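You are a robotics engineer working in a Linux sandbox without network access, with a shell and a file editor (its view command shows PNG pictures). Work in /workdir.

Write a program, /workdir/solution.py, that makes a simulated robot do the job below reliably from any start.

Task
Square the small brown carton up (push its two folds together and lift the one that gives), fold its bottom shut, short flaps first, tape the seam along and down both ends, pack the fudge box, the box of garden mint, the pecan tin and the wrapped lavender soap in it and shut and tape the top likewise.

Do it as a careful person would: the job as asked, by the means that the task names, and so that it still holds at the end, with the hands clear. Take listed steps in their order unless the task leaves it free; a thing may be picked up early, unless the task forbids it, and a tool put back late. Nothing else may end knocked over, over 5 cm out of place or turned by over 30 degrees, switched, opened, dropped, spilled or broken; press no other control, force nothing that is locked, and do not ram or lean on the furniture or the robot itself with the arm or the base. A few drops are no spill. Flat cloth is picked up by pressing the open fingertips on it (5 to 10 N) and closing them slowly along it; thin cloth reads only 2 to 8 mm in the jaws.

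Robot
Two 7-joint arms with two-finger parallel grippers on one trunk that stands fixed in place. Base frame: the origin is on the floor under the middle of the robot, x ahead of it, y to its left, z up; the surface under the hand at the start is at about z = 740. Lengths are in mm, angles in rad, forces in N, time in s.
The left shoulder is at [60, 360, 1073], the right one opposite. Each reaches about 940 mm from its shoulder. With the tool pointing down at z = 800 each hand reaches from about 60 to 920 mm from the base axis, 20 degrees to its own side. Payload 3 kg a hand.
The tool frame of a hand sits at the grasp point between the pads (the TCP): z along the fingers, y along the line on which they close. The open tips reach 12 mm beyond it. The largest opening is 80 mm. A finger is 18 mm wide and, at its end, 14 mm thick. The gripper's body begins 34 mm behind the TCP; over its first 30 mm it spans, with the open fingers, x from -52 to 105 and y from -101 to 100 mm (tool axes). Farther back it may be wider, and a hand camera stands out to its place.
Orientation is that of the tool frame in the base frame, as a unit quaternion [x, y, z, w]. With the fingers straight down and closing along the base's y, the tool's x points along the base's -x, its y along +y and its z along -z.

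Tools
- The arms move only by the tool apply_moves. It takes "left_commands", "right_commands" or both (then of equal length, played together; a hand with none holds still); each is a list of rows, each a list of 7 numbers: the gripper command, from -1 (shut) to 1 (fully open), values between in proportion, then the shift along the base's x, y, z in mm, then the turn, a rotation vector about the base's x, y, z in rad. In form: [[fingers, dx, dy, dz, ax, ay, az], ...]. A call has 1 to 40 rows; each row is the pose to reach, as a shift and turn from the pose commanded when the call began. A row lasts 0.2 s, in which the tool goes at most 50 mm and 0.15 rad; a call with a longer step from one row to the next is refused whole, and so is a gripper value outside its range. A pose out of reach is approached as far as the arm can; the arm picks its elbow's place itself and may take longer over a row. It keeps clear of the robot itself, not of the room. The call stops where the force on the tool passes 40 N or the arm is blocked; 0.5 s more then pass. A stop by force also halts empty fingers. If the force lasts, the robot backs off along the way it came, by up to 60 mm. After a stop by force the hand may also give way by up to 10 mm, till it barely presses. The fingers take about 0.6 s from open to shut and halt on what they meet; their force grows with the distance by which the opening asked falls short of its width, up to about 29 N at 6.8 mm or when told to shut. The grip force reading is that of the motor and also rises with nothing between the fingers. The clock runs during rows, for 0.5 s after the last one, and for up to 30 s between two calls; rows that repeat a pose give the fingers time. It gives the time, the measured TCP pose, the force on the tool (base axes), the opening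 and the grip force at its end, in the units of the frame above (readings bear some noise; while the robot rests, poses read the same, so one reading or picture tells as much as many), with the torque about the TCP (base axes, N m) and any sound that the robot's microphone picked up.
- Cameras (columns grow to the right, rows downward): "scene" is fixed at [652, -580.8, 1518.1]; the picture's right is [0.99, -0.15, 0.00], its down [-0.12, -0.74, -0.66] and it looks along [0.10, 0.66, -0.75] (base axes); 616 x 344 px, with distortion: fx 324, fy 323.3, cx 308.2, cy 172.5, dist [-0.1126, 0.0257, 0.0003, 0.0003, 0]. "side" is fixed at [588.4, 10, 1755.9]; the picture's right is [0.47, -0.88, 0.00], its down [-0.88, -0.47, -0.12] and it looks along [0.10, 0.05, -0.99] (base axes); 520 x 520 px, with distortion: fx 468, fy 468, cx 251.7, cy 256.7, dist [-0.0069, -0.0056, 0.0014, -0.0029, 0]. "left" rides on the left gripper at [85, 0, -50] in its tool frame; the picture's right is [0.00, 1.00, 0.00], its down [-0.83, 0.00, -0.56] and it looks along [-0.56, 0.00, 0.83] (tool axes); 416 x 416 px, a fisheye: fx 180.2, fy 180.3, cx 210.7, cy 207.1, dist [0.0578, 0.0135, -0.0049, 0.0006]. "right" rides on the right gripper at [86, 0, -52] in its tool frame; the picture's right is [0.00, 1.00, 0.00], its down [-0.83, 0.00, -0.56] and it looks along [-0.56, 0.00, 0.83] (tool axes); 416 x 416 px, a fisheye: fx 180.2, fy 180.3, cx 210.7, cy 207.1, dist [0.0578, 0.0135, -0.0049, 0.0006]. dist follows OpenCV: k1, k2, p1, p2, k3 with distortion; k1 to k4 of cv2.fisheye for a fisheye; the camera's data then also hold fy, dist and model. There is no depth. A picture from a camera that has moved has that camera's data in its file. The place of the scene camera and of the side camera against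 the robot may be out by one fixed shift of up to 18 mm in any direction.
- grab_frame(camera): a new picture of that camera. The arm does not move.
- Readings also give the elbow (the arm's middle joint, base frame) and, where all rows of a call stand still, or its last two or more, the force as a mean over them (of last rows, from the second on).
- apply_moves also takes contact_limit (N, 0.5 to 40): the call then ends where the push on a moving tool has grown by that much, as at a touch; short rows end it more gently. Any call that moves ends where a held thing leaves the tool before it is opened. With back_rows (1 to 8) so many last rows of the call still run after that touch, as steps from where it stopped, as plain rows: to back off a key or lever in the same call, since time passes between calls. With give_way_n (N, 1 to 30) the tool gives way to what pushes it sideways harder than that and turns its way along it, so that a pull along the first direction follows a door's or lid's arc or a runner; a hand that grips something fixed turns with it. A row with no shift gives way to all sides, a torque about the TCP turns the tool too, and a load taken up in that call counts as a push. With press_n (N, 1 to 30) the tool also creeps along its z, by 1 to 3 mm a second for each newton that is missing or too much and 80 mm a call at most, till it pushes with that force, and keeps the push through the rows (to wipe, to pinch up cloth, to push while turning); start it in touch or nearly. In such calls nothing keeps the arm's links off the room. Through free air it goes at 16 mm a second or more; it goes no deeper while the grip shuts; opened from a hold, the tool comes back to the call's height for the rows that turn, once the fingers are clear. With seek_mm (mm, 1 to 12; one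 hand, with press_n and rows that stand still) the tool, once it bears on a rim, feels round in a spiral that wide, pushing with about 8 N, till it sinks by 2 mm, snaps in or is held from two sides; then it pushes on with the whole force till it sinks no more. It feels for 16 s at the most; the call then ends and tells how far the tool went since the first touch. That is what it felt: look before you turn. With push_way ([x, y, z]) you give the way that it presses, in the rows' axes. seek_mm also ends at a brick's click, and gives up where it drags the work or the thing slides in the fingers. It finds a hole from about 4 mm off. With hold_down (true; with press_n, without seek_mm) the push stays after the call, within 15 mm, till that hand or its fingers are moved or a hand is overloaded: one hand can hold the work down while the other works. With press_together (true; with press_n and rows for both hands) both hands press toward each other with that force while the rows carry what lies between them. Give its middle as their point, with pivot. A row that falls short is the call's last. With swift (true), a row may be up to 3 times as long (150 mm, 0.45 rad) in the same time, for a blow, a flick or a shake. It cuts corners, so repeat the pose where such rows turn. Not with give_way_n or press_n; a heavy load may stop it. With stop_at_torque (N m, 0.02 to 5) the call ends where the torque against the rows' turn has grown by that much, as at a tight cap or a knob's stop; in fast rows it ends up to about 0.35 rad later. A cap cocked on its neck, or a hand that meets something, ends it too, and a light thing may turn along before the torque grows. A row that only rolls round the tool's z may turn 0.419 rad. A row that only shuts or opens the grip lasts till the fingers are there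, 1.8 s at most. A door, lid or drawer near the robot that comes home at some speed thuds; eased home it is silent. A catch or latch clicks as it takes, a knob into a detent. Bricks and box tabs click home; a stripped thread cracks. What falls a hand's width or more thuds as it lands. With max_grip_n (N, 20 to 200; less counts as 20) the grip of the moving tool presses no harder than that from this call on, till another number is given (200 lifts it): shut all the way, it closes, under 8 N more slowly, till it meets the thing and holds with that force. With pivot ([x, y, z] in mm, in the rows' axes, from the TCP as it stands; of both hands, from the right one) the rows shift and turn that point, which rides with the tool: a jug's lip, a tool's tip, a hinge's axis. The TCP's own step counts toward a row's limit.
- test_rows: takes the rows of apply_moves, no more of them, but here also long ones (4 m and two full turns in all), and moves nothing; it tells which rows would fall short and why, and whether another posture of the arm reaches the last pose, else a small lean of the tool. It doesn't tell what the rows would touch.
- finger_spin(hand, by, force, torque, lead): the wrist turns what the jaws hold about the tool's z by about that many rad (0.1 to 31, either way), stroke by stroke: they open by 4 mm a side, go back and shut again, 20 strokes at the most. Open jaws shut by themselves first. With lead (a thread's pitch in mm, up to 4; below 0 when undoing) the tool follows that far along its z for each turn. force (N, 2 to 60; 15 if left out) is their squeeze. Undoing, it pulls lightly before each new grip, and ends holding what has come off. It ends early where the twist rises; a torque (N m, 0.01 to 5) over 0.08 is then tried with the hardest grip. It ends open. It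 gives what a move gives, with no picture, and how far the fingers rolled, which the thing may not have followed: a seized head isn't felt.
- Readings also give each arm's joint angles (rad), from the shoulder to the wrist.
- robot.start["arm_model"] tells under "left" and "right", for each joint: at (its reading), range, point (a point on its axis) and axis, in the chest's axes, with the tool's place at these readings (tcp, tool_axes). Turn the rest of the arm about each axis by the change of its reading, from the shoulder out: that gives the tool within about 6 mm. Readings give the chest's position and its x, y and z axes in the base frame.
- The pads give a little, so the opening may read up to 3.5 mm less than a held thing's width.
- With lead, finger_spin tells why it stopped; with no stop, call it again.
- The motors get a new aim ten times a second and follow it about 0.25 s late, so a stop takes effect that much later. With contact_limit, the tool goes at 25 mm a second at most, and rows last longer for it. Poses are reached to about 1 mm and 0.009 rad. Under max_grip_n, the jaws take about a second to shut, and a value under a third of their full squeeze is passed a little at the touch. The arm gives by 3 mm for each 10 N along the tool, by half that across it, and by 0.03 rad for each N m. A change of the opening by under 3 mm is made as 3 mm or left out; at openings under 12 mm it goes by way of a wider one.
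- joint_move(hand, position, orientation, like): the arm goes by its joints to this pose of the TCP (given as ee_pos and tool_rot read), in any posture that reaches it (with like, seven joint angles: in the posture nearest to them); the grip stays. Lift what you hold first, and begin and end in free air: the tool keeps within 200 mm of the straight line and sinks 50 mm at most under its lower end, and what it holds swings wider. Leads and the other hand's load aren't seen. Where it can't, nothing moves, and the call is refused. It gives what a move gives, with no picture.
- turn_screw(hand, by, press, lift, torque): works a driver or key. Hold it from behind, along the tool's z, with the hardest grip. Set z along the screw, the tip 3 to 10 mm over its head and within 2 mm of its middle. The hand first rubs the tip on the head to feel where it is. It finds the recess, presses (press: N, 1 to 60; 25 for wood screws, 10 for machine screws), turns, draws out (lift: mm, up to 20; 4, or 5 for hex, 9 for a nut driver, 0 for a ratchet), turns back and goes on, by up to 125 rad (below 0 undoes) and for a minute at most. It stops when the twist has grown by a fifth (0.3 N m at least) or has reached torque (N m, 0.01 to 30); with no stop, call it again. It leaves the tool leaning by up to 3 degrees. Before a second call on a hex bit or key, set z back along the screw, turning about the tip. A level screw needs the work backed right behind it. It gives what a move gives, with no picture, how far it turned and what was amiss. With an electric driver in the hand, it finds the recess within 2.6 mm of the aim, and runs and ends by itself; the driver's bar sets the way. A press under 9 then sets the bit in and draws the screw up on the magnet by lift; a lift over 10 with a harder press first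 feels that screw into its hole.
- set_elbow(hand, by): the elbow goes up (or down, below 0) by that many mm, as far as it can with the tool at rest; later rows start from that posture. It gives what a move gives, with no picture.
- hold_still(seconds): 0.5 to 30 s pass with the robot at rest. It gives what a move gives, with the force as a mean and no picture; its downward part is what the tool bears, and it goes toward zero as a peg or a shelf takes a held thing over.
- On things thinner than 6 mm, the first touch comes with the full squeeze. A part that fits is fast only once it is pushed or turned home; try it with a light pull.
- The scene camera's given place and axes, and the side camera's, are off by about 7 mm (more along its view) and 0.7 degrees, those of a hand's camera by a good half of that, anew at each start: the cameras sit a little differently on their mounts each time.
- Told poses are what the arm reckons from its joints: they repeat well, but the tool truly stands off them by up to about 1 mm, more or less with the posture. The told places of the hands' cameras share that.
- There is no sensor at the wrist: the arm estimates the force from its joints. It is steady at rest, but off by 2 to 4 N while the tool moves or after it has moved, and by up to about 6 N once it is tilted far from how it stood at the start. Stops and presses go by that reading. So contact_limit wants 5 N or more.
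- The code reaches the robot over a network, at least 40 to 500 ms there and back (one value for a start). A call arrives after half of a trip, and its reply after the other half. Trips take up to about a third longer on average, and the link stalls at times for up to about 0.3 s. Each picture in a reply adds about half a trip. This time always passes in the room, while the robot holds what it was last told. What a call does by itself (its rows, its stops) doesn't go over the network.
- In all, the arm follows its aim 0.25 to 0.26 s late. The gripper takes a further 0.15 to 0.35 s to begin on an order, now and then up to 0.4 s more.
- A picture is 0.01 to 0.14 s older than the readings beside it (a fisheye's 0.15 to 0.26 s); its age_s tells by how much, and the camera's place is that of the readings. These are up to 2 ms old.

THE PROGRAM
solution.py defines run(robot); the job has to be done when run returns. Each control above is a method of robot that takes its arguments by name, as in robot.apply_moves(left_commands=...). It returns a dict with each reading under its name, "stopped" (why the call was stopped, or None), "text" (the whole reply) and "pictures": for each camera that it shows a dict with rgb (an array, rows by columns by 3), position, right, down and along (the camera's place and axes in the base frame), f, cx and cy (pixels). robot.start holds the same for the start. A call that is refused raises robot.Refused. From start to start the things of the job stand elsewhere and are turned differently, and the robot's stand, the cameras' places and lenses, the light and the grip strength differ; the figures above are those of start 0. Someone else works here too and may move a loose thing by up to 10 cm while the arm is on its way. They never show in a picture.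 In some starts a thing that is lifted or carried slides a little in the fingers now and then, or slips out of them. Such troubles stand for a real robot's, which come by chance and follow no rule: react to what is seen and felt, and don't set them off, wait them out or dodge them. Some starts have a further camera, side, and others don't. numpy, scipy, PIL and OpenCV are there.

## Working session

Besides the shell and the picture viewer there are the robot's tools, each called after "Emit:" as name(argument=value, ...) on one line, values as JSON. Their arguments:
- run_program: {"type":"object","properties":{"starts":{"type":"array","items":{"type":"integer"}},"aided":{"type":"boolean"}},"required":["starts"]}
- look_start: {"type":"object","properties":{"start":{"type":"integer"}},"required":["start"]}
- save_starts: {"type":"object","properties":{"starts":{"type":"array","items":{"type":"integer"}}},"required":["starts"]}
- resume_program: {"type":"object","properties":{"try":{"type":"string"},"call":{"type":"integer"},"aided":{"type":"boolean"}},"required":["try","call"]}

Start 0 reads:
time_s: 0.0
left_ee_pos: [559.0, 329.7, 1072.7]
left_tool_rot: [0.0, 1.0, 0.0, 0.0]
left_ft_force: [0.0, 0.0, -0.1]
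left_torque: [0.0, 0.01, 0.0]
left_gripper_width: 80.0
left_grip_force: 0.2
left_joint angles: [-0.007, -0.141, 0.065, 2.229, 0.01, 1.054, 0.052]
left_elbow: [97.1, 355.1, 1397.1]
right_ee_pos: [602.5, -225.7, 1008.7]
right_tool_rot: [0.0, 1.0, 0.0, 0.0]
right_ft_force: [0.0, 0.0, 0.0]
right_torque: [0.0, 0.0, 0.01]
right_gripper_width: 80.0
right_grip_force: 0.0
right_joint angles: [0.168, 0.101, 0.077, 2.112, -0.009, 0.93, 0.25]
right_elbow: [170.8, -335.0, 1378.8]
chest position: [0.1, -0.1, 1072.9]
chest axes: [[1.0, 0.0, 0.0], [0.0, 1.0, 0.0], [0.0, 0.0, 1.0]]
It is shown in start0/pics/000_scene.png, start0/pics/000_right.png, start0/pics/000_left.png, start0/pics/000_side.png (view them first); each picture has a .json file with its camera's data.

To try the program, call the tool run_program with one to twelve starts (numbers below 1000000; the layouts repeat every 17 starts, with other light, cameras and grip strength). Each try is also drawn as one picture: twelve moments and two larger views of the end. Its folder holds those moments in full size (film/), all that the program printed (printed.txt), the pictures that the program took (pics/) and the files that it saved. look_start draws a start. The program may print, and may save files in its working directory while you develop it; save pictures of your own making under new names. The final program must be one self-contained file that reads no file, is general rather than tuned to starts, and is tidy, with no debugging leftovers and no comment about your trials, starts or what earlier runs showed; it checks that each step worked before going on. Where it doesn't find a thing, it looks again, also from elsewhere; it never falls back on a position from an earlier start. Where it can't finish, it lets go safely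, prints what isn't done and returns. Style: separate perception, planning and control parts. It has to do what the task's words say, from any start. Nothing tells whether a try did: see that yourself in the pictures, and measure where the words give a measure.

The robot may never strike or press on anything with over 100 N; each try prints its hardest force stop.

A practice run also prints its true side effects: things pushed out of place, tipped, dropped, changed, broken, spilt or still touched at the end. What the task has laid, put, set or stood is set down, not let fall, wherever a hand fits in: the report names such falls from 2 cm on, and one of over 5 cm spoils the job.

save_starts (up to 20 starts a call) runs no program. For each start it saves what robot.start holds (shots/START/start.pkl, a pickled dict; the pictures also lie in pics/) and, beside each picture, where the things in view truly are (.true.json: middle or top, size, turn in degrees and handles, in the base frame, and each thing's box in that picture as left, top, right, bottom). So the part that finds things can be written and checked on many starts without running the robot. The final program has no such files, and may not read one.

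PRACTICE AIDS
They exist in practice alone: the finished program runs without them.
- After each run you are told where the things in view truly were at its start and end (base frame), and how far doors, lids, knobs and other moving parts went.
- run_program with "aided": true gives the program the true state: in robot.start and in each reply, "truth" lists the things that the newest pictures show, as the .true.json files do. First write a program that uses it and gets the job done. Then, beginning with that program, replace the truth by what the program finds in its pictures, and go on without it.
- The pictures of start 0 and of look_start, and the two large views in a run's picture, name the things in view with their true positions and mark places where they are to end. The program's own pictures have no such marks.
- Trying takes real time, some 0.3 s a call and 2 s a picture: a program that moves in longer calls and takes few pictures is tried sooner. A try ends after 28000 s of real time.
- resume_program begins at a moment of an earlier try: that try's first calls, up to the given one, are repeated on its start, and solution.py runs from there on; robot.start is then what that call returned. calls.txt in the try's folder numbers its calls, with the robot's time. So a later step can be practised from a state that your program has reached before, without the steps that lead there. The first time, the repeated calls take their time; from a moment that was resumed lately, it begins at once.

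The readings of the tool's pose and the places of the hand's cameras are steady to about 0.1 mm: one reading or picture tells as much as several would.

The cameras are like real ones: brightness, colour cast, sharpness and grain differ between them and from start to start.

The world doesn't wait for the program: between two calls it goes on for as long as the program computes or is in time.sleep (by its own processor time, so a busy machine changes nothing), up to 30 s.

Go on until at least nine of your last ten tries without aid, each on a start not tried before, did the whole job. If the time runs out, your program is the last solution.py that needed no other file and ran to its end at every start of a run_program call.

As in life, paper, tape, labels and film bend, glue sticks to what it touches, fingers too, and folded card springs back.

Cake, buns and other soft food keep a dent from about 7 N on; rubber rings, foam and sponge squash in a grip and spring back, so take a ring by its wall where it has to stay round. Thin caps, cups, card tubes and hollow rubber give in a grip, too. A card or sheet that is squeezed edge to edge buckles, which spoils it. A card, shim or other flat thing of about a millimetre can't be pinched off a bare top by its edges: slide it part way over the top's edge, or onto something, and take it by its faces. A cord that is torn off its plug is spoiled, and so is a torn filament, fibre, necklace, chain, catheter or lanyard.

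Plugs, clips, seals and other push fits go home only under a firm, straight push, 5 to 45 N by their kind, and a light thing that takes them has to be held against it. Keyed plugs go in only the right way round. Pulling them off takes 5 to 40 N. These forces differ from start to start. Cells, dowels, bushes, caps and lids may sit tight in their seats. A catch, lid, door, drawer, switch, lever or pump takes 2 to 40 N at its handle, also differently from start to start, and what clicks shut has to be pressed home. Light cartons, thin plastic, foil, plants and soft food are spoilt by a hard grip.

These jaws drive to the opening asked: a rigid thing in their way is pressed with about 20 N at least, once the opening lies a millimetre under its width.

```bash
cd /workdir; ls -laR . | head -50; cat start0/pics/*.json; nproc; free -g; python3 -c "import cv2, scipy, numpy; print(cv2.__version__, scipy.__version__, numpy.__version__)"; pip list 2>/dev/null
```

```text
.:
total 16
drwxr-xr-x  4 agent agent 4096 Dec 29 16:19 .
drwxr-xr-x 22 root  root  4096 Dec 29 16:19 ..
drwxr-xr-x  2 agent agent 4096 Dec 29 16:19 pics
drwxr-xr-x  3 agent agent 4096 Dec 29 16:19 start0

./pics:
total 8
drwxr-xr-x 2 agent agent 4096 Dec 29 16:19 .
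drwxr-xr-x 4 agent agent 4096 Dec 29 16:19 ..

./start0:
total 12
drwxr-xr-x 3 agent agent 4096 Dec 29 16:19 .
drwxr-xr-x 4 agent agent 4096 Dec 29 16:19 ..
drwxr-xr-x 2 agent agent 4096 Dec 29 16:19 pics

./start0/pics:
total 1288
drwxr-xr-x 2 agent agent   4096 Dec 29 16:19 .
drwxr-xr-x 3 agent agent   4096 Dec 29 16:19 ..
-rw-r--r-- 1 agent agent    267 Jan  1  1970 000_left.json
-rw-r--r-- 1 agent agent 281390 Jan  1  1970 000_left.png
-rw-r--r-- 1 agent agent    271 Jan  1  1970 000_right.json
-rw-r--r-- 1 agent agent 222606 Jan  1  1970 000_right.png
-rw-r--r-- 1 agent agent    274 Jan  1  1970 000_scene.json
-rw-r--r-- 1 agent agent 340552 Jan  1  1970 000_scene.png
-rw-r--r-- 1 agent agent    274 Jan  1  1970 000_side.json
-rw-r--r-- 1 agent agent 441164 Jan  1  1970 000_side.png
{"position": [475.8, 330.2, 1121.9], "right": [0.0007, 1.0, -0.0008], "down": [0.827, -0.0001, 0.5622], "along": [0.5622, -0.001, -0.827], "f": 180.2, "cx": 210.7, "cy": 207.1, "fy": 180.3, "dist": [0.0578, 0.0135, -0.0049, 0.0006], "model": "fisheye", "age_s": 0.22}{"position": [515.2, -227.3, 1061.4], "right": [0.0001, 1.0, -0.0005], "down": [0.8268, 0.0003, 0.5626], "along": [0.5626, -0.0005, -0.8268], "f": 180.2, "cx": 210.7, "cy": 207.1, "fy": 180.3, "dist": [0.0578, 0.0135, -0.0049, 0.0006], "model": "fisheye", "age_s": 0.156}{"position": [652.0, -580.8, 1518.1], "right": [0.9879, -0.155, 0.0], "down": [-0.1159, -0.7391, -0.6635], "along": [0.1028, 0.6555, -0.7481], "f": 324.0, "cx": 308.2, "cy": 172.5, "fy": 323.3, "dist": [-0.1126, 0.0257, 0.0003, 0.0003, 0], "model": "radial", "age_s": 0.059}{"position": [588.4, 10.0, 1755.9], "right": [0.4685, -0.8835, 0.0], "down": [-0.8775, -0.4653, -0.116], "along": [0.1024, 0.0543, -0.9933], "f": 468.0, "cx": 251.7, "cy": 256.7, "fy": 468.0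, "dist": [-0.0069, -0.0056, 0.0014, -0.0029, 0], "model": "radial", "age_s": 0.085}2
               total        used        free      shared  buff/cache   available
Mem:               3           0           3           0           0           3
Swap:              0           0           0
4.12.0 1.16.1 2.3.5
```

View /workdir/start0/pics/000_scene.png

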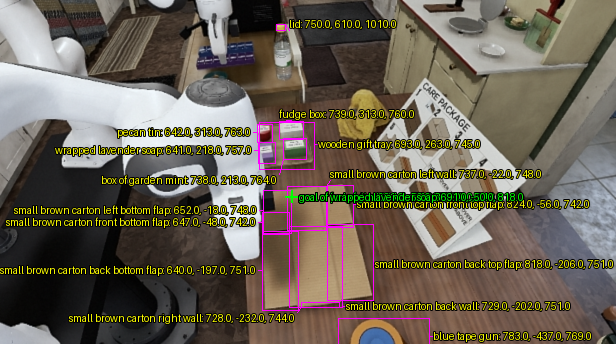

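View /workdir/start0/pics/000_side.png

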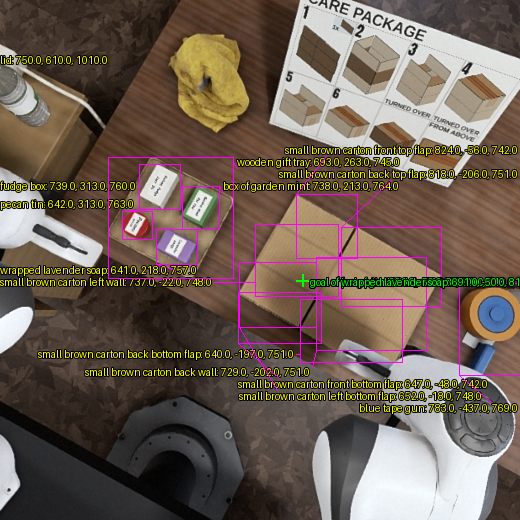

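View /workdir/start0/pics/000_left.png

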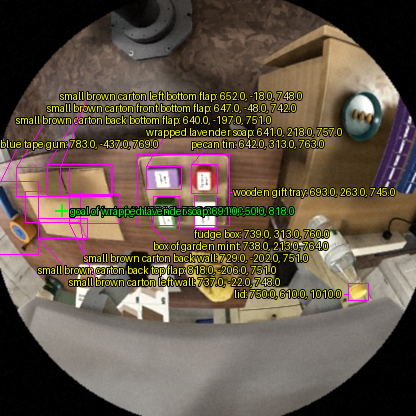

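View /workdir/start0/pics/000_right.png

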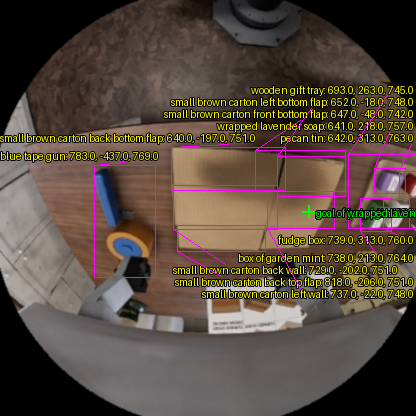

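Emit:
save_starts(starts=[0,1,2,3,4,5,6,7,8,9,10,11,12,13,14,15,16])

```text
shots/0: start.pkl, pics/000_scene.true.json, pics/000_right.true.json, pics/000_left.true.json, pics/000_side.true.json
shots/1: start.pkl, pics/000_scene.true.json, pics/000_right.true.json, pics/000_left.true.json, pics/000_side.true.json
shots/2: start.pkl, pics/000_scene.true.json, pics/000_right.true.json, pics/000_left.true.json, pics/000_side.true.json
shots/3: start.pkl, pics/000_scene.true.json, pics/000_right.true.json, pics/000_left.true.json, pics/000_side.true.json
shots/4: start.pkl, pics/000_scene.true.json, pics/000_right.true.json, pics/000_left.true.json, pics/000_side.true.json
shots/5: start.pkl, pics/000_scene.true.json, pics/000_right.true.json, pics/000_left.true.json, pics/000_side.true.json
shots/6: start.pkl, pics/000_scene.true.json, pics/000_right.true.json, pics/000_left.true.json, pics/000_side.true.json
shots/7: start.pkl, pics/000_scene.true.json, pics/000_right.true.json, pics/000_left.true.json, pics/000_side.true.json
shots/8: start.pkl, pics/000_scene.true.json, pics/000_right.true.json, pics/000_left.true.json, pics/000_side.true.json
shots/9: start.pkl, pics/000_scene.true.json, pics/000_right.true.json, pics/000_left.true.json, pics/000_side.true.json
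shots/10: start.pkl, pics/000_scene.true.json, pics/000_right.true.json, pics/000_left.true.json, pics/000_side.true.json
shots/11: start.pkl, pics/000_scene.true.json, pics/000_right.true.json, pics/000_left.true.json, pics/000_side.true.json
shots/12: start.pkl, pics/000_scene.true.json, pics/000_right.true.json, pics/000_left.true.json, pics/000_side.true.json
shots/13: start.pkl, pics/000_scene.true.json, pics/000_right.true.json, pics/000_left.true.json, pics/000_side.true.json
shots/14: start.pkl, pics/000_scene.true.json, pics/000_right.true.json, pics/000_left.true.json, pics/000_side.true.json
shots/15: start.pkl, pics/000_scene.true.json, pics/000_right.true.json, pics/000_left.true.json, pics/000_side.true.json
shots/16: start.pkl, pics/000_scene.true.json, pics/000_right.true.json, pics/000_left.true.json, pics/000_side.true.json
```

```bash
cd /workdir; ls -R shots/0; for f in shots/0/pics/*.true.json; do echo $f; cat $f; echo; done; python3 -c "
import pickle
d=pickle.load(open('shots/0/start.pkl','rb'))
for k,v in d.items():
    if k=='pictures':
        for c,p in v.items():
            print(c,{kk:(vv.shape if hasattr(vv,'shape') and kk=='rgb' else vv) for kk,vv in p.items()})
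    else: print(k,repr(v))
"
```

```text
shots/0:
pics
start.pkl

shots/0/pics:
000_left.json
000_left.png
000_left.true.json
000_right.json
000_right.png
000_right.true.json
000_scene.json
000_scene.png
000_scene.true.json
000_side.json
000_side.png
000_side.true.json
shots/0/pics/000_left.true.json
{"time_s": 0.0, "things": [{"name": "fudge box", "centre": [739.0, 313.0, 760.0], "size": [78.0, 50.0, 32.0], "yaw": 180.0, "tilt": 0, "foot_top_z": [744.0, 776.0], "box": [194, 195, 216, 228]}, {"name": "small brown carton inside", "top": [691.0, -50.0, 818.0], "size": [198.0, 138.0], "yaw": -93.0}, {"name": "box of garden mint", "centre": [738.0, 213.0, 764.0], "size": [72.0, 48.0, 40.0], "yaw": 180.0, "tilt": 0, "foot_top_z": [744.0, 784.0], "box": [153, 196, 179, 229]}, {"name": "pecan tin", "centre": [642.0, 313.0, 763.0], "size": [55.0, 55.0, 38.0], "yaw": 180.0, "tilt": 0, "foot_top_z": [744.0, 782.0], "box": [191, 164, 217, 193]}, {"name": "wrapped lavender soap", "centre": [641.0, 218.0, 757.0], "size": [50.0, 74.0, 26.0], "yaw": 180.0, "tilt": 0, "foot_top_z": [744.0, 770.0], "box": [146, 166, 181, 189]}, {"name": "small brown carton back bottom flap", "centre": [640.0, -197.0, 751.0], "handles": [[609.0, -230.0, 751.0]], "moves": "turns", "axis": [-0.05, -1.0, 0.0], "pivot": [678.0, -199.0, 751.0], "now": 0.0, "shut_open": [90.0, 0.0], "box": [16, 167, 69, 196]}, {"name": "small brown carton back wall", "centre": [729.0, -202.0, 751.0], "moves": "turns", "axis": [-1.0, 0.05, 0.0], "pivot": [724.0, -306.0, 749.0], "now": 178.0, "shut_open": [90.0, 0.0], "box": [25, 191, 80, 222]}, {"name": "small brown carton right wall", "centre": [728.0, -232.0, 744.0], "moves": "turns", "axis": [-1.0, 0.05, 0.0], "pivot": [731.0, -157.0, 743.0], "now": 2.0, "shut_open": [90.0,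 0.0]}, {"name": "small brown carton front bottom flap", "centre": [647.0, -48.0, 742.0], "handles": [[619.0, -12.0, 742.0]], "moves": "turns", "axis": [0.05, 1.0, 0.0], "pivot": [685.0, -49.0, 742.0], "now": 0.0, "shut_open": [90.0, 0.0], "box": [47, 164, 112, 195]}, {"name": "small brown carton back top flap", "centre": [818.0, -206.0, 751.0], "handles": [[847.0, -207.0, 751.0]], "moves": "turns", "axis": [0.05, 1.0, 0.0], "pivot": [780.0, -204.0, 751.0], "now": 0.0, "shut_open": [90.0, 0.0], "box": [38, 218, 87, 238]}, {"name": "small brown carton left bottom flap", "centre": [652.0, -18.0, 748.0], "handles": [[621.0, -40.0, 749.0]], "moves": "turns", "axis": [-0.05, -1.0, 0.03], "pivot": [690.0, -20.0, 748.0], "now": 0.0, "shut_open": [90.0, 0.0], "box": [60, 167, 111, 196]}, {"name": "lid", "centre": [750.0, 610.0, 1010.0], "size": [32.0, 32.0, 13.0], "yaw": 90.0, "tilt": 0, "foot_top_z": [1003.0, 1016.0], "box": [348, 283, 368, 300]}, {"name": "small brown carton left wall", "centre": [737.0, -22.0, 748.0], "moves": "turns", "axis": [-1.0, 0.05, 0.0], "pivot": [734.0, -97.0, 749.0], "now": 2.0, "shut_open": [90.0, 0.0], "box": [69, 194, 119, 223]}, {"name": "wooden gift tray", "centre": [693.0, 263.0, 745.0], "size": [200.0, 210.0, 10.0], "yaw": 180.0, "tilt": 0, "foot_top_z": [740.0, 750.0], "box": [137, 154, 229, 225]}, {"name": "blue tape gun", "centre": [783.0, -437.0, 769.0], "size": [307.0, 125.0, 58.0], "yaw": -3.0, "tilt": 0, "foot_top_z": [740.0, 798.0], "handles": [[689.0, -449.0, 769.0]], "box": [-6, 181, 38, 254]}, {"name": "small brown carton front top flap", "centre": [824.0, -56.0, 742.0], "handles": [[854.0, -57.0, 742.0]], "moves": "turns", "axis": [-0.05, -1.0, 0.0], "pivot": [786.0, -54.0, 742.0], "now": 0.0, "shut_open": [90.0, 0.0]}]}
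shots/0/pics/000_right.true.json
{"time_s": 0.0, "things": [{"name": "fudge box", "centre": [739.0, 313.0, 760.0], "size": [78.0, 50.0, 32.0], "yaw": 180.0, "tilt": 0, "foot_top_z": [744.0, 776.0], "box": [383, 199, 409, 228]}, {"name": "small brown carton inside", "top": [691.0, -50.0, 818.0], "size": [198.0, 138.0], "yaw": -93.0}, {"name": "box of garden mint", "centre": [738.0, 213.0, 764.0], "size": [72.0, 48.0, 40.0], "yaw": 180.0, "tilt": 0, "foot_top_z": [744.0, 784.0], "box": [360, 198, 391, 231]}, {"name": "pecan tin", "centre": [642.0, 313.0, 763.0], "size": [55.0, 55.0, 38.0], "yaw": 180.0, "tilt": 0, "foot_top_z": [744.0, 782.0], "box": [399, 171, 423, 197]}, {"name": "wrapped lavender soap", "centre": [641.0, 218.0, 757.0], "size": [50.0, 74.0, 26.0], "yaw": 180.0, "tilt": 0, "foot_top_z": [744.0, 770.0], "box": [374, 168, 405, 193]}, {"name": "small brown carton back bottom flap", "centre": [640.0, -197.0, 751.0], "handles": [[609.0, -230.0, 751.0]], "moves": "turns", "axis": [-0.05, -1.0, 0.0], "pivot": [678.0, -199.0, 751.0], "now": 0.0, "shut_open": [90.0, 0.0], "box": [171, 147, 285, 190]}, {"name": "small brown carton back wall", "centre": [729.0, -202.0, 751.0], "moves": "turns", "axis": [-1.0, 0.05, 0.0], "pivot": [724.0, -306.0, 749.0], "now": 178.0, "shut_open": [90.0, 0.0], "box": [173, 185, 277, 229]}, {"name": "small brown carton right wall", "centre": [728.0, -232.0, 744.0], "moves": "turns", "axis": [-1.0, 0.05, 0.0], "pivot": [731.0, -157.0, 743.0], "now": 2.0, "shut_open": [90.0, 0.0]}, {"name": "small brown carton front bottom flap", "centre": [647.0, -48.0, 742.0], "handles": [[619.0, -12.0, 742.0]], "moves": "turns", "axis": [0.05, 1.0, 0.0], "pivot": [685.0, -49.0, 742.0], "now": 0.0, "shut_open": [90.0, 0.0], "box": [255, 150, 345, 191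]}, {"name": "small brown carton back top flap", "centre": [818.0, -206.0, 751.0], "handles": [[847.0, -207.0, 751.0]], "moves": "turns", "axis": [0.05, 1.0, 0.0], "pivot": [780.0, -204.0, 751.0], "now": 0.0, "shut_open": [90.0, 0.0], "box": [177, 225, 265, 251]}, {"name": "small brown carton left bottom flap", "centre": [652.0, -18.0, 748.0], "handles": [[621.0, -40.0, 749.0]], "moves": "turns", "axis": [-0.05, -1.0, 0.03], "pivot": [690.0, -20.0, 748.0], "now": 0.0, "shut_open": [90.0, 0.0], "box": [277, 156, 345, 196]}, {"name": "lid", "centre": [750.0, 610.0, 1010.0], "size": [32.0, 32.0, 13.0], "yaw": 90.0, "tilt": 0, "foot_top_z": [1003.0, 1016.0]}, {"name": "small brown carton left wall", "centre": [737.0, -22.0, 748.0], "moves": "turns", "axis": [-1.0, 0.05, 0.0], "pivot": [734.0, -97.0, 749.0], "now": 2.0, "shut_open": [90.0, 0.0], "box": [267, 191, 334, 228]}, {"name": "wooden gift tray", "centre": [693.0, 263.0, 745.0], "size": [200.0, 210.0, 10.0], "yaw": 180.0, "tilt": 0, "foot_top_z": [740.0, 750.0], "box": [348, 154, 424, 228]}, {"name": "blue tape gun", "centre": [783.0, -437.0, 769.0], "size": [307.0, 125.0, 58.0], "yaw": -3.0, "tilt": 0, "foot_top_z": [740.0, 798.0], "handles": [[689.0, -449.0, 769.0]], "box": [94, 165, 155, 277]}, {"name": "small brown carton front top flap", "centre": [824.0, -56.0, 742.0], "handles": [[854.0, -57.0, 742.0]], "moves": "turns", "axis": [-0.05, -1.0, 0.0], "pivot": [786.0, -54.0, 742.0], "now": 0.0, "shut_open": [90.0, 0.0]}]}
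shots/0/pics/000_scene.true.json
{"time_s": 0.0, "things": [{"name": "fudge box", "centre": [739.0, 313.0, 760.0], "size": [78.0, 50.0, 32.0], "yaw": 180.0, "tilt": 0, "foot_top_z": [744.0, 776.0], "box": [279, 121, 303, 139]}, {"name": "small brown carton inside", "top": [691.0, -50.0, 818.0], "size": [198.0, 138.0], "yaw": -93.0}, {"name": "box of garden mint", "centre": [738.0, 213.0, 764.0], "size": [72.0, 48.0, 40.0], "yaw": 180.0, "tilt": 0, "foot_top_z": [744.0, 784.0], "box": [283, 138, 306, 159]}, {"name": "pecan tin", "centre": [642.0, 313.0, 763.0], "size": [55.0, 55.0, 38.0], "yaw": 180.0, "tilt": 0, "foot_top_z": [744.0, 782.0], "box": [257, 124, 272, 142]}, {"name": "wrapped lavender soap", "centre": [641.0, 218.0, 757.0], "size": [50.0, 74.0, 26.0], "yaw": 180.0, "tilt": 0, "foot_top_z": [744.0, 770.0], "box": [258, 142, 275, 163]}, {"name": "small brown carton back bottom flap", "centre": [640.0, -197.0, 751.0], "handles": [[609.0, -230.0, 751.0]], "moves": "turns", "axis": [-0.05, -1.0, 0.0], "pivot": [678.0, -199.0, 751.0], "now": 0.0, "shut_open": [90.0, 0.0], "box": [262, 231, 298, 310]}, {"name": "small brown carton back wall", "centre": [729.0, -202.0, 751.0], "moves": "turns", "axis": [-1.0, 0.05, 0.0], "pivot": [724.0, -306.0, 749.0], "now": 178.0, "shut_open": [90.0, 0.0], "box": [289, 226, 342, 307]}, {"name": "small brown carton right wall", "centre": [728.0, -232.0, 744.0], "moves": "turns", "axis": [-1.0, 0.05, 0.0], "pivot": [731.0, -157.0, 743.0], "now": 2.0, "shut_open": [90.0, 0.0], "box": [301, 302, 339, 307]}, {"name": "small brown carton front bottom flap", "centre": [647.0, -48.0, 742.0], "handles": [[619.0, -12.0, 742.0]], "moves": "turns", "axis": [0.05, 1.0, 0.0], "pivot": [685.0, -49.0, 742.0], "now": 0.0, "shut_open": [90.0, 0.0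], "box": [262, 212, 289, 234]}, {"name": "small brown carton back top flap", "centre": [818.0, -206.0, 751.0], "handles": [[847.0, -207.0, 751.0]], "moves": "turns", "axis": [0.05, 1.0, 0.0], "pivot": [780.0, -204.0, 751.0], "now": 0.0, "shut_open": [90.0, 0.0], "box": [327, 224, 373, 300]}, {"name": "small brown carton left bottom flap", "centre": [652.0, -18.0, 748.0], "handles": [[621.0, -40.0, 749.0]], "moves": "turns", "axis": [-0.05, -1.0, 0.03], "pivot": [690.0, -20.0, 748.0], "now": 0.0, "shut_open": [90.0, 0.0], "box": [263, 190, 291, 233]}, {"name": "lid", "centre": [750.0, 610.0, 1010.0], "size": [32.0, 32.0, 13.0], "yaw": 90.0, "tilt": 0, "foot_top_z": [1003.0, 1016.0], "box": [276, 24, 285, 30]}, {"name": "small brown carton left wall", "centre": [737.0, -22.0, 748.0], "moves": "turns", "axis": [-1.0, 0.05, 0.0], "pivot": [734.0, -97.0, 749.0], "now": 2.0, "shut_open": [90.0, 0.0], "box": [287, 186, 326, 230]}, {"name": "wooden gift tray", "centre": [693.0, 263.0, 745.0], "size": [200.0, 210.0, 10.0], "yaw": 180.0, "tilt": 0, "foot_top_z": [740.0, 750.0], "box": [259, 122, 314, 169]}, {"name": "blue tape gun", "centre": [783.0, -437.0, 769.0], "size": [307.0, 125.0, 58.0], "yaw": -3.0, "tilt": 0, "foot_top_z": [740.0, 798.0], "handles": [[689.0, -449.0, 769.0]], "box": [338, 318, 429, 360]}, {"name": "small brown carton front top flap", "centre": [824.0, -56.0, 742.0], "handles": [[854.0, -57.0, 742.0]], "moves": "turns", "axis": [-0.05, -1.0, 0.0], "pivot": [786.0, -54.0, 742.0], "now": 0.0, "shut_open": [90.0, 0.0], "box": [327, 185, 353, 227]}]}
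shots/0/pics/000_side.true.json
{"time_s": 0.0, "things": [{"name": "fudge box", "centre": [739.0, 313.0, 760.0], "size": [78.0, 50.0, 32.0], "yaw": 180.0, "tilt": 0, "foot_top_z": [744.0, 776.0], "box": [139, 164, 180, 209]}, {"name": "small brown carton inside", "top": [691.0, -50.0, 818.0], "size": [198.0, 138.0], "yaw": -93.0}, {"name": "box of garden mint", "centre": [738.0, 213.0, 764.0], "size": [72.0, 48.0, 40.0], "yaw": 180.0, "tilt": 0, "foot_top_z": [744.0, 784.0], "box": [182, 186, 219, 229]}, {"name": "pecan tin", "centre": [642.0, 313.0, 763.0], "size": [55.0, 55.0, 38.0], "yaw": 180.0, "tilt": 0, "foot_top_z": [744.0, 782.0], "box": [122, 211, 152, 239]}, {"name": "wrapped lavender soap", "centre": [641.0, 218.0, 757.0], "size": [50.0, 74.0, 26.0], "yaw": 180.0, "tilt": 0, "foot_top_z": [744.0, 770.0], "box": [156, 229, 197, 264]}, {"name": "small brown carton back bottom flap", "centre": [640.0, -197.0, 751.0], "handles": [[609.0, -230.0, 751.0]], "moves": "turns", "axis": [-0.05, -1.0, 0.0], "pivot": [678.0, -199.0, 751.0], "now": 0.0, "shut_open": [90.0, 0.0], "box": [300, 299, 402, 362]}, {"name": "small brown carton back wall", "centre": [729.0, -202.0, 751.0], "moves": "turns", "axis": [-1.0, 0.05, 0.0], "pivot": [724.0, -306.0, 749.0], "now": 178.0, "shut_open": [90.0, 0.0], "box": [316, 257, 426, 350]}, {"name": "small brown carton right wall", "centre": [728.0, -232.0, 744.0], "moves": "turns", "axis": [-1.0, 0.05, 0.0], "pivot": [731.0, -157.0, 743.0], "now": 2.0, "shut_open": [90.0, 0.0]}, {"name": "small brown carton front bottom flap", "centre": [647.0, -48.0, 742.0], "handles": [[619.0, -12.0, 742.0]], "moves": "turns", "axis": [0.05, 1.0, 0.0], "pivot": [685.0, -49.0, 742.0], "now": 0.0, "shut_open": [90.0, 0.0], "box": [238, 292, 321, 343]},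 {"name": "small brown carton back top flap", "centre": [818.0, -206.0, 751.0], "handles": [[847.0, -207.0, 751.0]], "moves": "turns", "axis": [0.05, 1.0, 0.0], "pivot": [780.0, -204.0, 751.0], "now": 0.0, "shut_open": [90.0, 0.0], "box": [341, 227, 441, 306]}, {"name": "small brown carton left bottom flap", "centre": [652.0, -18.0, 748.0], "handles": [[621.0, -40.0, 749.0]], "moves": "turns", "axis": [-0.05, -1.0, 0.03], "pivot": [690.0, -20.0, 748.0], "now": 0.0, "shut_open": [90.0, 0.0], "box": [239, 262, 316, 327]}, {"name": "lid", "centre": [750.0, 610.0, 1010.0], "size": [32.0, 32.0, 13.0], "yaw": 90.0, "tilt": 0, "foot_top_z": [1003.0, 1016.0], "box": [-22, 51, -9, 72]}, {"name": "small brown carton left wall", "centre": [737.0, -22.0, 748.0], "moves": "turns", "axis": [-1.0, 0.05, 0.0], "pivot": [734.0, -97.0, 749.0], "now": 2.0, "shut_open": [90.0, 0.0], "box": [255, 224, 338, 296]}, {"name": "wooden gift tray", "centre": [693.0, 263.0, 745.0], "size": [200.0, 210.0, 10.0], "yaw": 180.0, "tilt": 0, "foot_top_z": [740.0, 750.0], "box": [108, 157, 233, 278]}, {"name": "blue tape gun", "centre": [783.0, -437.0, 769.0], "size": [307.0, 125.0, 58.0], "yaw": -3.0, "tilt": 0, "foot_top_z": [740.0, 798.0], "handles": [[689.0, -449.0, 769.0]], "box": [459, 283, 523, 375]}, {"name": "small brown carton front top flap", "centre": [824.0, -56.0, 742.0], "handles": [[854.0, -57.0, 742.0]], "moves": "turns", "axis": [-0.05, -1.0, 0.0], "pivot": [786.0, -54.0, 742.0], "now": 0.0, "shut_open": [90.0, 0.0], "box": [296, 194, 357, 258]}]}
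stopped None
text 'time_s: 0.0\nleft_ee_pos: [559.0, 329.7, 1072.7]\nleft_tool_rot: [0.0, 1.0, 0.0, 0.0]\nleft_ft_force: [0.0, 0.0, -0.1]\nleft_torque: [0.0, 0.01, 0.0]\nleft_gripper_width: 80.0\nleft_grip_force: 0.2\nleft_joint angles: [-0.007, -0.141, 0.065, 2.229, 0.01, 1.054, 0.052]\nleft_elbow: [97.1, 355.1, 1397.1]\nright_ee_pos: [602.5, -225.7, 1008.7]\nright_tool_rot: [0.0, 1.0, 0.0, 0.0]\nright_ft_force: [0.0, 0.0, 0.0]\nright_torque: [0.0, 0.0, 0.01]\nright_gripper_width: 80.0\nright_grip_force: 0.0\nright_joint angles: [0.168, 0.101, 0.077, 2.112, -0.009, 0.93, 0.25]\nright_elbow: [170.8, -335.0, 1378.8]\nchest position: [0.1, -0.1, 1072.9]\nchest axes: [[1.0, 0.0, 0.0], [0.0, 1.0, 0.0], [0.0, 0.0, 1.0]]'
time_s 0.0
left_ee_pos [559.0, 329.7, 1072.7]
left_tool_rot [0.0, 1.0, 0.0, 0.0]
left_ft_force [0.0, 0.0, -0.1]
left_torque [0.0, 0.01, 0.0]
left_gripper_width 80.0
left_grip_force 0.2
left_joint angles [-0.007, -0.141, 0.065, 2.229, 0.01, 1.054, 0.052]
left_elbow [97.1, 355.1, 1397.1]
right_ee_pos [602.5, -225.7, 1008.7]
right_tool_rot [0.0, 1.0, 0.0, 0.0]
right_ft_force [0.0, 0.0, 0.0]
right_torque [0.0, 0.0, 0.01]
right_gripper_width 80.0
right_grip_force 0.0
right_joint angles [0.168, 0.101, 0.077, 2.112, -0.009, 0.93, 0.25]
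right_elbow [170.8, -335.0, 1378.8]
chest position [0.1, -0.1, 1072.9]
chest axes [[1.0, 0.0, 0.0], [0.0, 1.0, 0.0], [0.0, 0.0, 1.0]]
scene {'position': array([ 652. , -580.8, 1518.1]), 'right': array([ 0.9879, -0.155 ,  0.    ]), 'down': array([-0.1159, -0.7391, -0.6635]), 'along': array([ 0.1028,  0.6555, -0.7481]), 'f': 324.0, 'cx': 308.2, 'cy': 172.5, 'fy': 323.3, 'dist': array([-0.1126,  0.0257,  0.0003,  0.0003,  0.    ]), 'model': 'radial', 'age_s': 0.059, 'rgb': (344, 616, 3)}
right {'position': array([ 515.2, -227.3, 1061.4]), 'right': array([ 1.e-04,  1.e+00, -5.e-04]), 'down': array([8.268e-01, 3.000e-04, 5.626e-01]), 'along': array([ 5.626e-01, -5.000e-04, -8.268e-01]), 'f': 180.2, 'cx': 210.7, 'cy': 207.1, 'fy': 180.3, 'dist': array([ 0.0578,  0.0135, -0.0049,  0.0006]), 'model': 'fisheye', 'age_s': 0.156, 'rgb': (416, 416, 3)}
left {'position': array([ 475.8,  330.2, 1121.9]), 'right': array([ 7.e-04,  1.e+00, -8.e-04]), 'down': array([ 8.270e-01, -1.000e-04,  5.622e-01]), 'along': array([ 0.5622, -0.001 , -0.827 ]), 'f': 180.2, 'cx': 210.7, 'cy': 207.1, 'fy': 180.3, 'dist': array([ 0.0578,  0.0135, -0.0049,  0.0006]), 'model': 'fisheye', 'age_s': 0.22, 'rgb': (416, 416, 3)}
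side {'position': array([ 588.4,   10. , 1755.9]), 'right': array([ 0.4685, -0.8835,  0.    ]), 'down': array([-0.8775, -0.4653, -0.116 ]), 'along': array([ 0.1024,  0.0543, -0.9933]), 'f': 468.0, 'cx': 251.7, 'cy': 256.7, 'fy': 468.0, 'dist': array([-0.0069, -0.0056,  0.0014, -0.0029,  0.    ]), 'model': 'radial', 'age_s': 0.085, 'rgb': (520, 520, 3)}
arm_model {'left': {'at': [-0.00663, -0.14155, 0.06493, 2.22809, 0.01065, 1.05488, 0.05184], 'range': [[-2.86234, 2.86234], [-1.72788, 1.72788], [-2.86234, 2.86234], [0.10472, 3.03687], [-2.86234, 2.86234], [-0.57596, 3.12414], [-3.64774, 2.07694]], 'point': [[60.0, 360.0, 0.0], [60.0, 360.0, 0.0], [15.4, 359.7, 312.8], [97.0, 354.9, 324.5], [471.1, 334.4, 206.7], [471.1, 334.4, 206.7], [559.0, 329.8, 99.7]], 'axis': [[0.0, 0.0, -1.0], [-0.0066, 1.0, 0.0], [0.141, 0.0009, -0.99], [0.0576, 0.9983, 0.0091], [-0.8686, 0.0456, 0.4934], [0.0524, 0.9986, -0.0001], [0.0001, 0.0001, 1.0]], 'slides': [False, False, False, False, False, False, False], 'tcp': [559.0, 329.8, -0.3], 'tool_axes': [[-1.0, 0.0005, 0.0002], [0.0005, 1.0, -0.0001], [-0.0001, -0.0001, -1.0]]}, 'right': {'at': [0.1672, 0.10105, 0.07662, 2.11115, -0.00942, 0.92991, 0.24923], 'range': [[-2.86234, 2.86234], [-1.72788, 1.72788], [-2.86234, 2.86234], [0.10472, 3.03687], [-2.86234, 2.86234], [-0.57596, 3.12414], [-3.64774, 2.07694]], 'point': [[60.0, -360.0, 0.0], [60.0, -360.0, 0.0], [91.4, -354.7, 314.4], [171.1, -334.8, 306.1], [517.3, -247.5, 142.6], [517.3, -247.5, 142.6], [602.6, -225.8, 35.6]], 'axis': [[0.0, 0.0, 1.0], [-0.1665, 0.986, 0.0], [0.0994, 0.0168, 0.9949], [-0.241, 0.9705, 0.0077], [0.7767, 0.1977, -0.598], [-0.2466, 0.9691, 0.0001], [-0.0001, 0.0001, -1.0]], 'slides': [False, False, False, False, False, False, False], 'tcp': [602.6, -225.8, -64.4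], 'tool_axes': [[-1.0, 0.0001, 0.0001], [0.0001, 1.0, 0.0001], [-0.0001, 0.0001, -1.0]]}}
```

```bash
cd /workdir; mkdir -p dev v; cat > dev/up.py <<'E'
import sys
from PIL import Image
# usage: up.py out scale in [crop l t r b]
out=sys.argv[1]; s=float(sys.argv[2]); im=Image.open(sys.argv[3])
if len(sys.argv)>4: im=im.crop(tuple(int(a) for a in sys.argv[4:8]))
im.resize((int(im.width*s),int(im.height*s)),Image.LANCZOS).save(out)
E
python3 dev/up.py v/a.png 2.5 shots/0/pics/000_side.png; python3 dev/up.py v/b.png 2.5 shots/0/pics/000_scene.png;  python3 dev/up.py v/c.png 3 shots/0/pics/000_right.png
```

```text
(no output)
```

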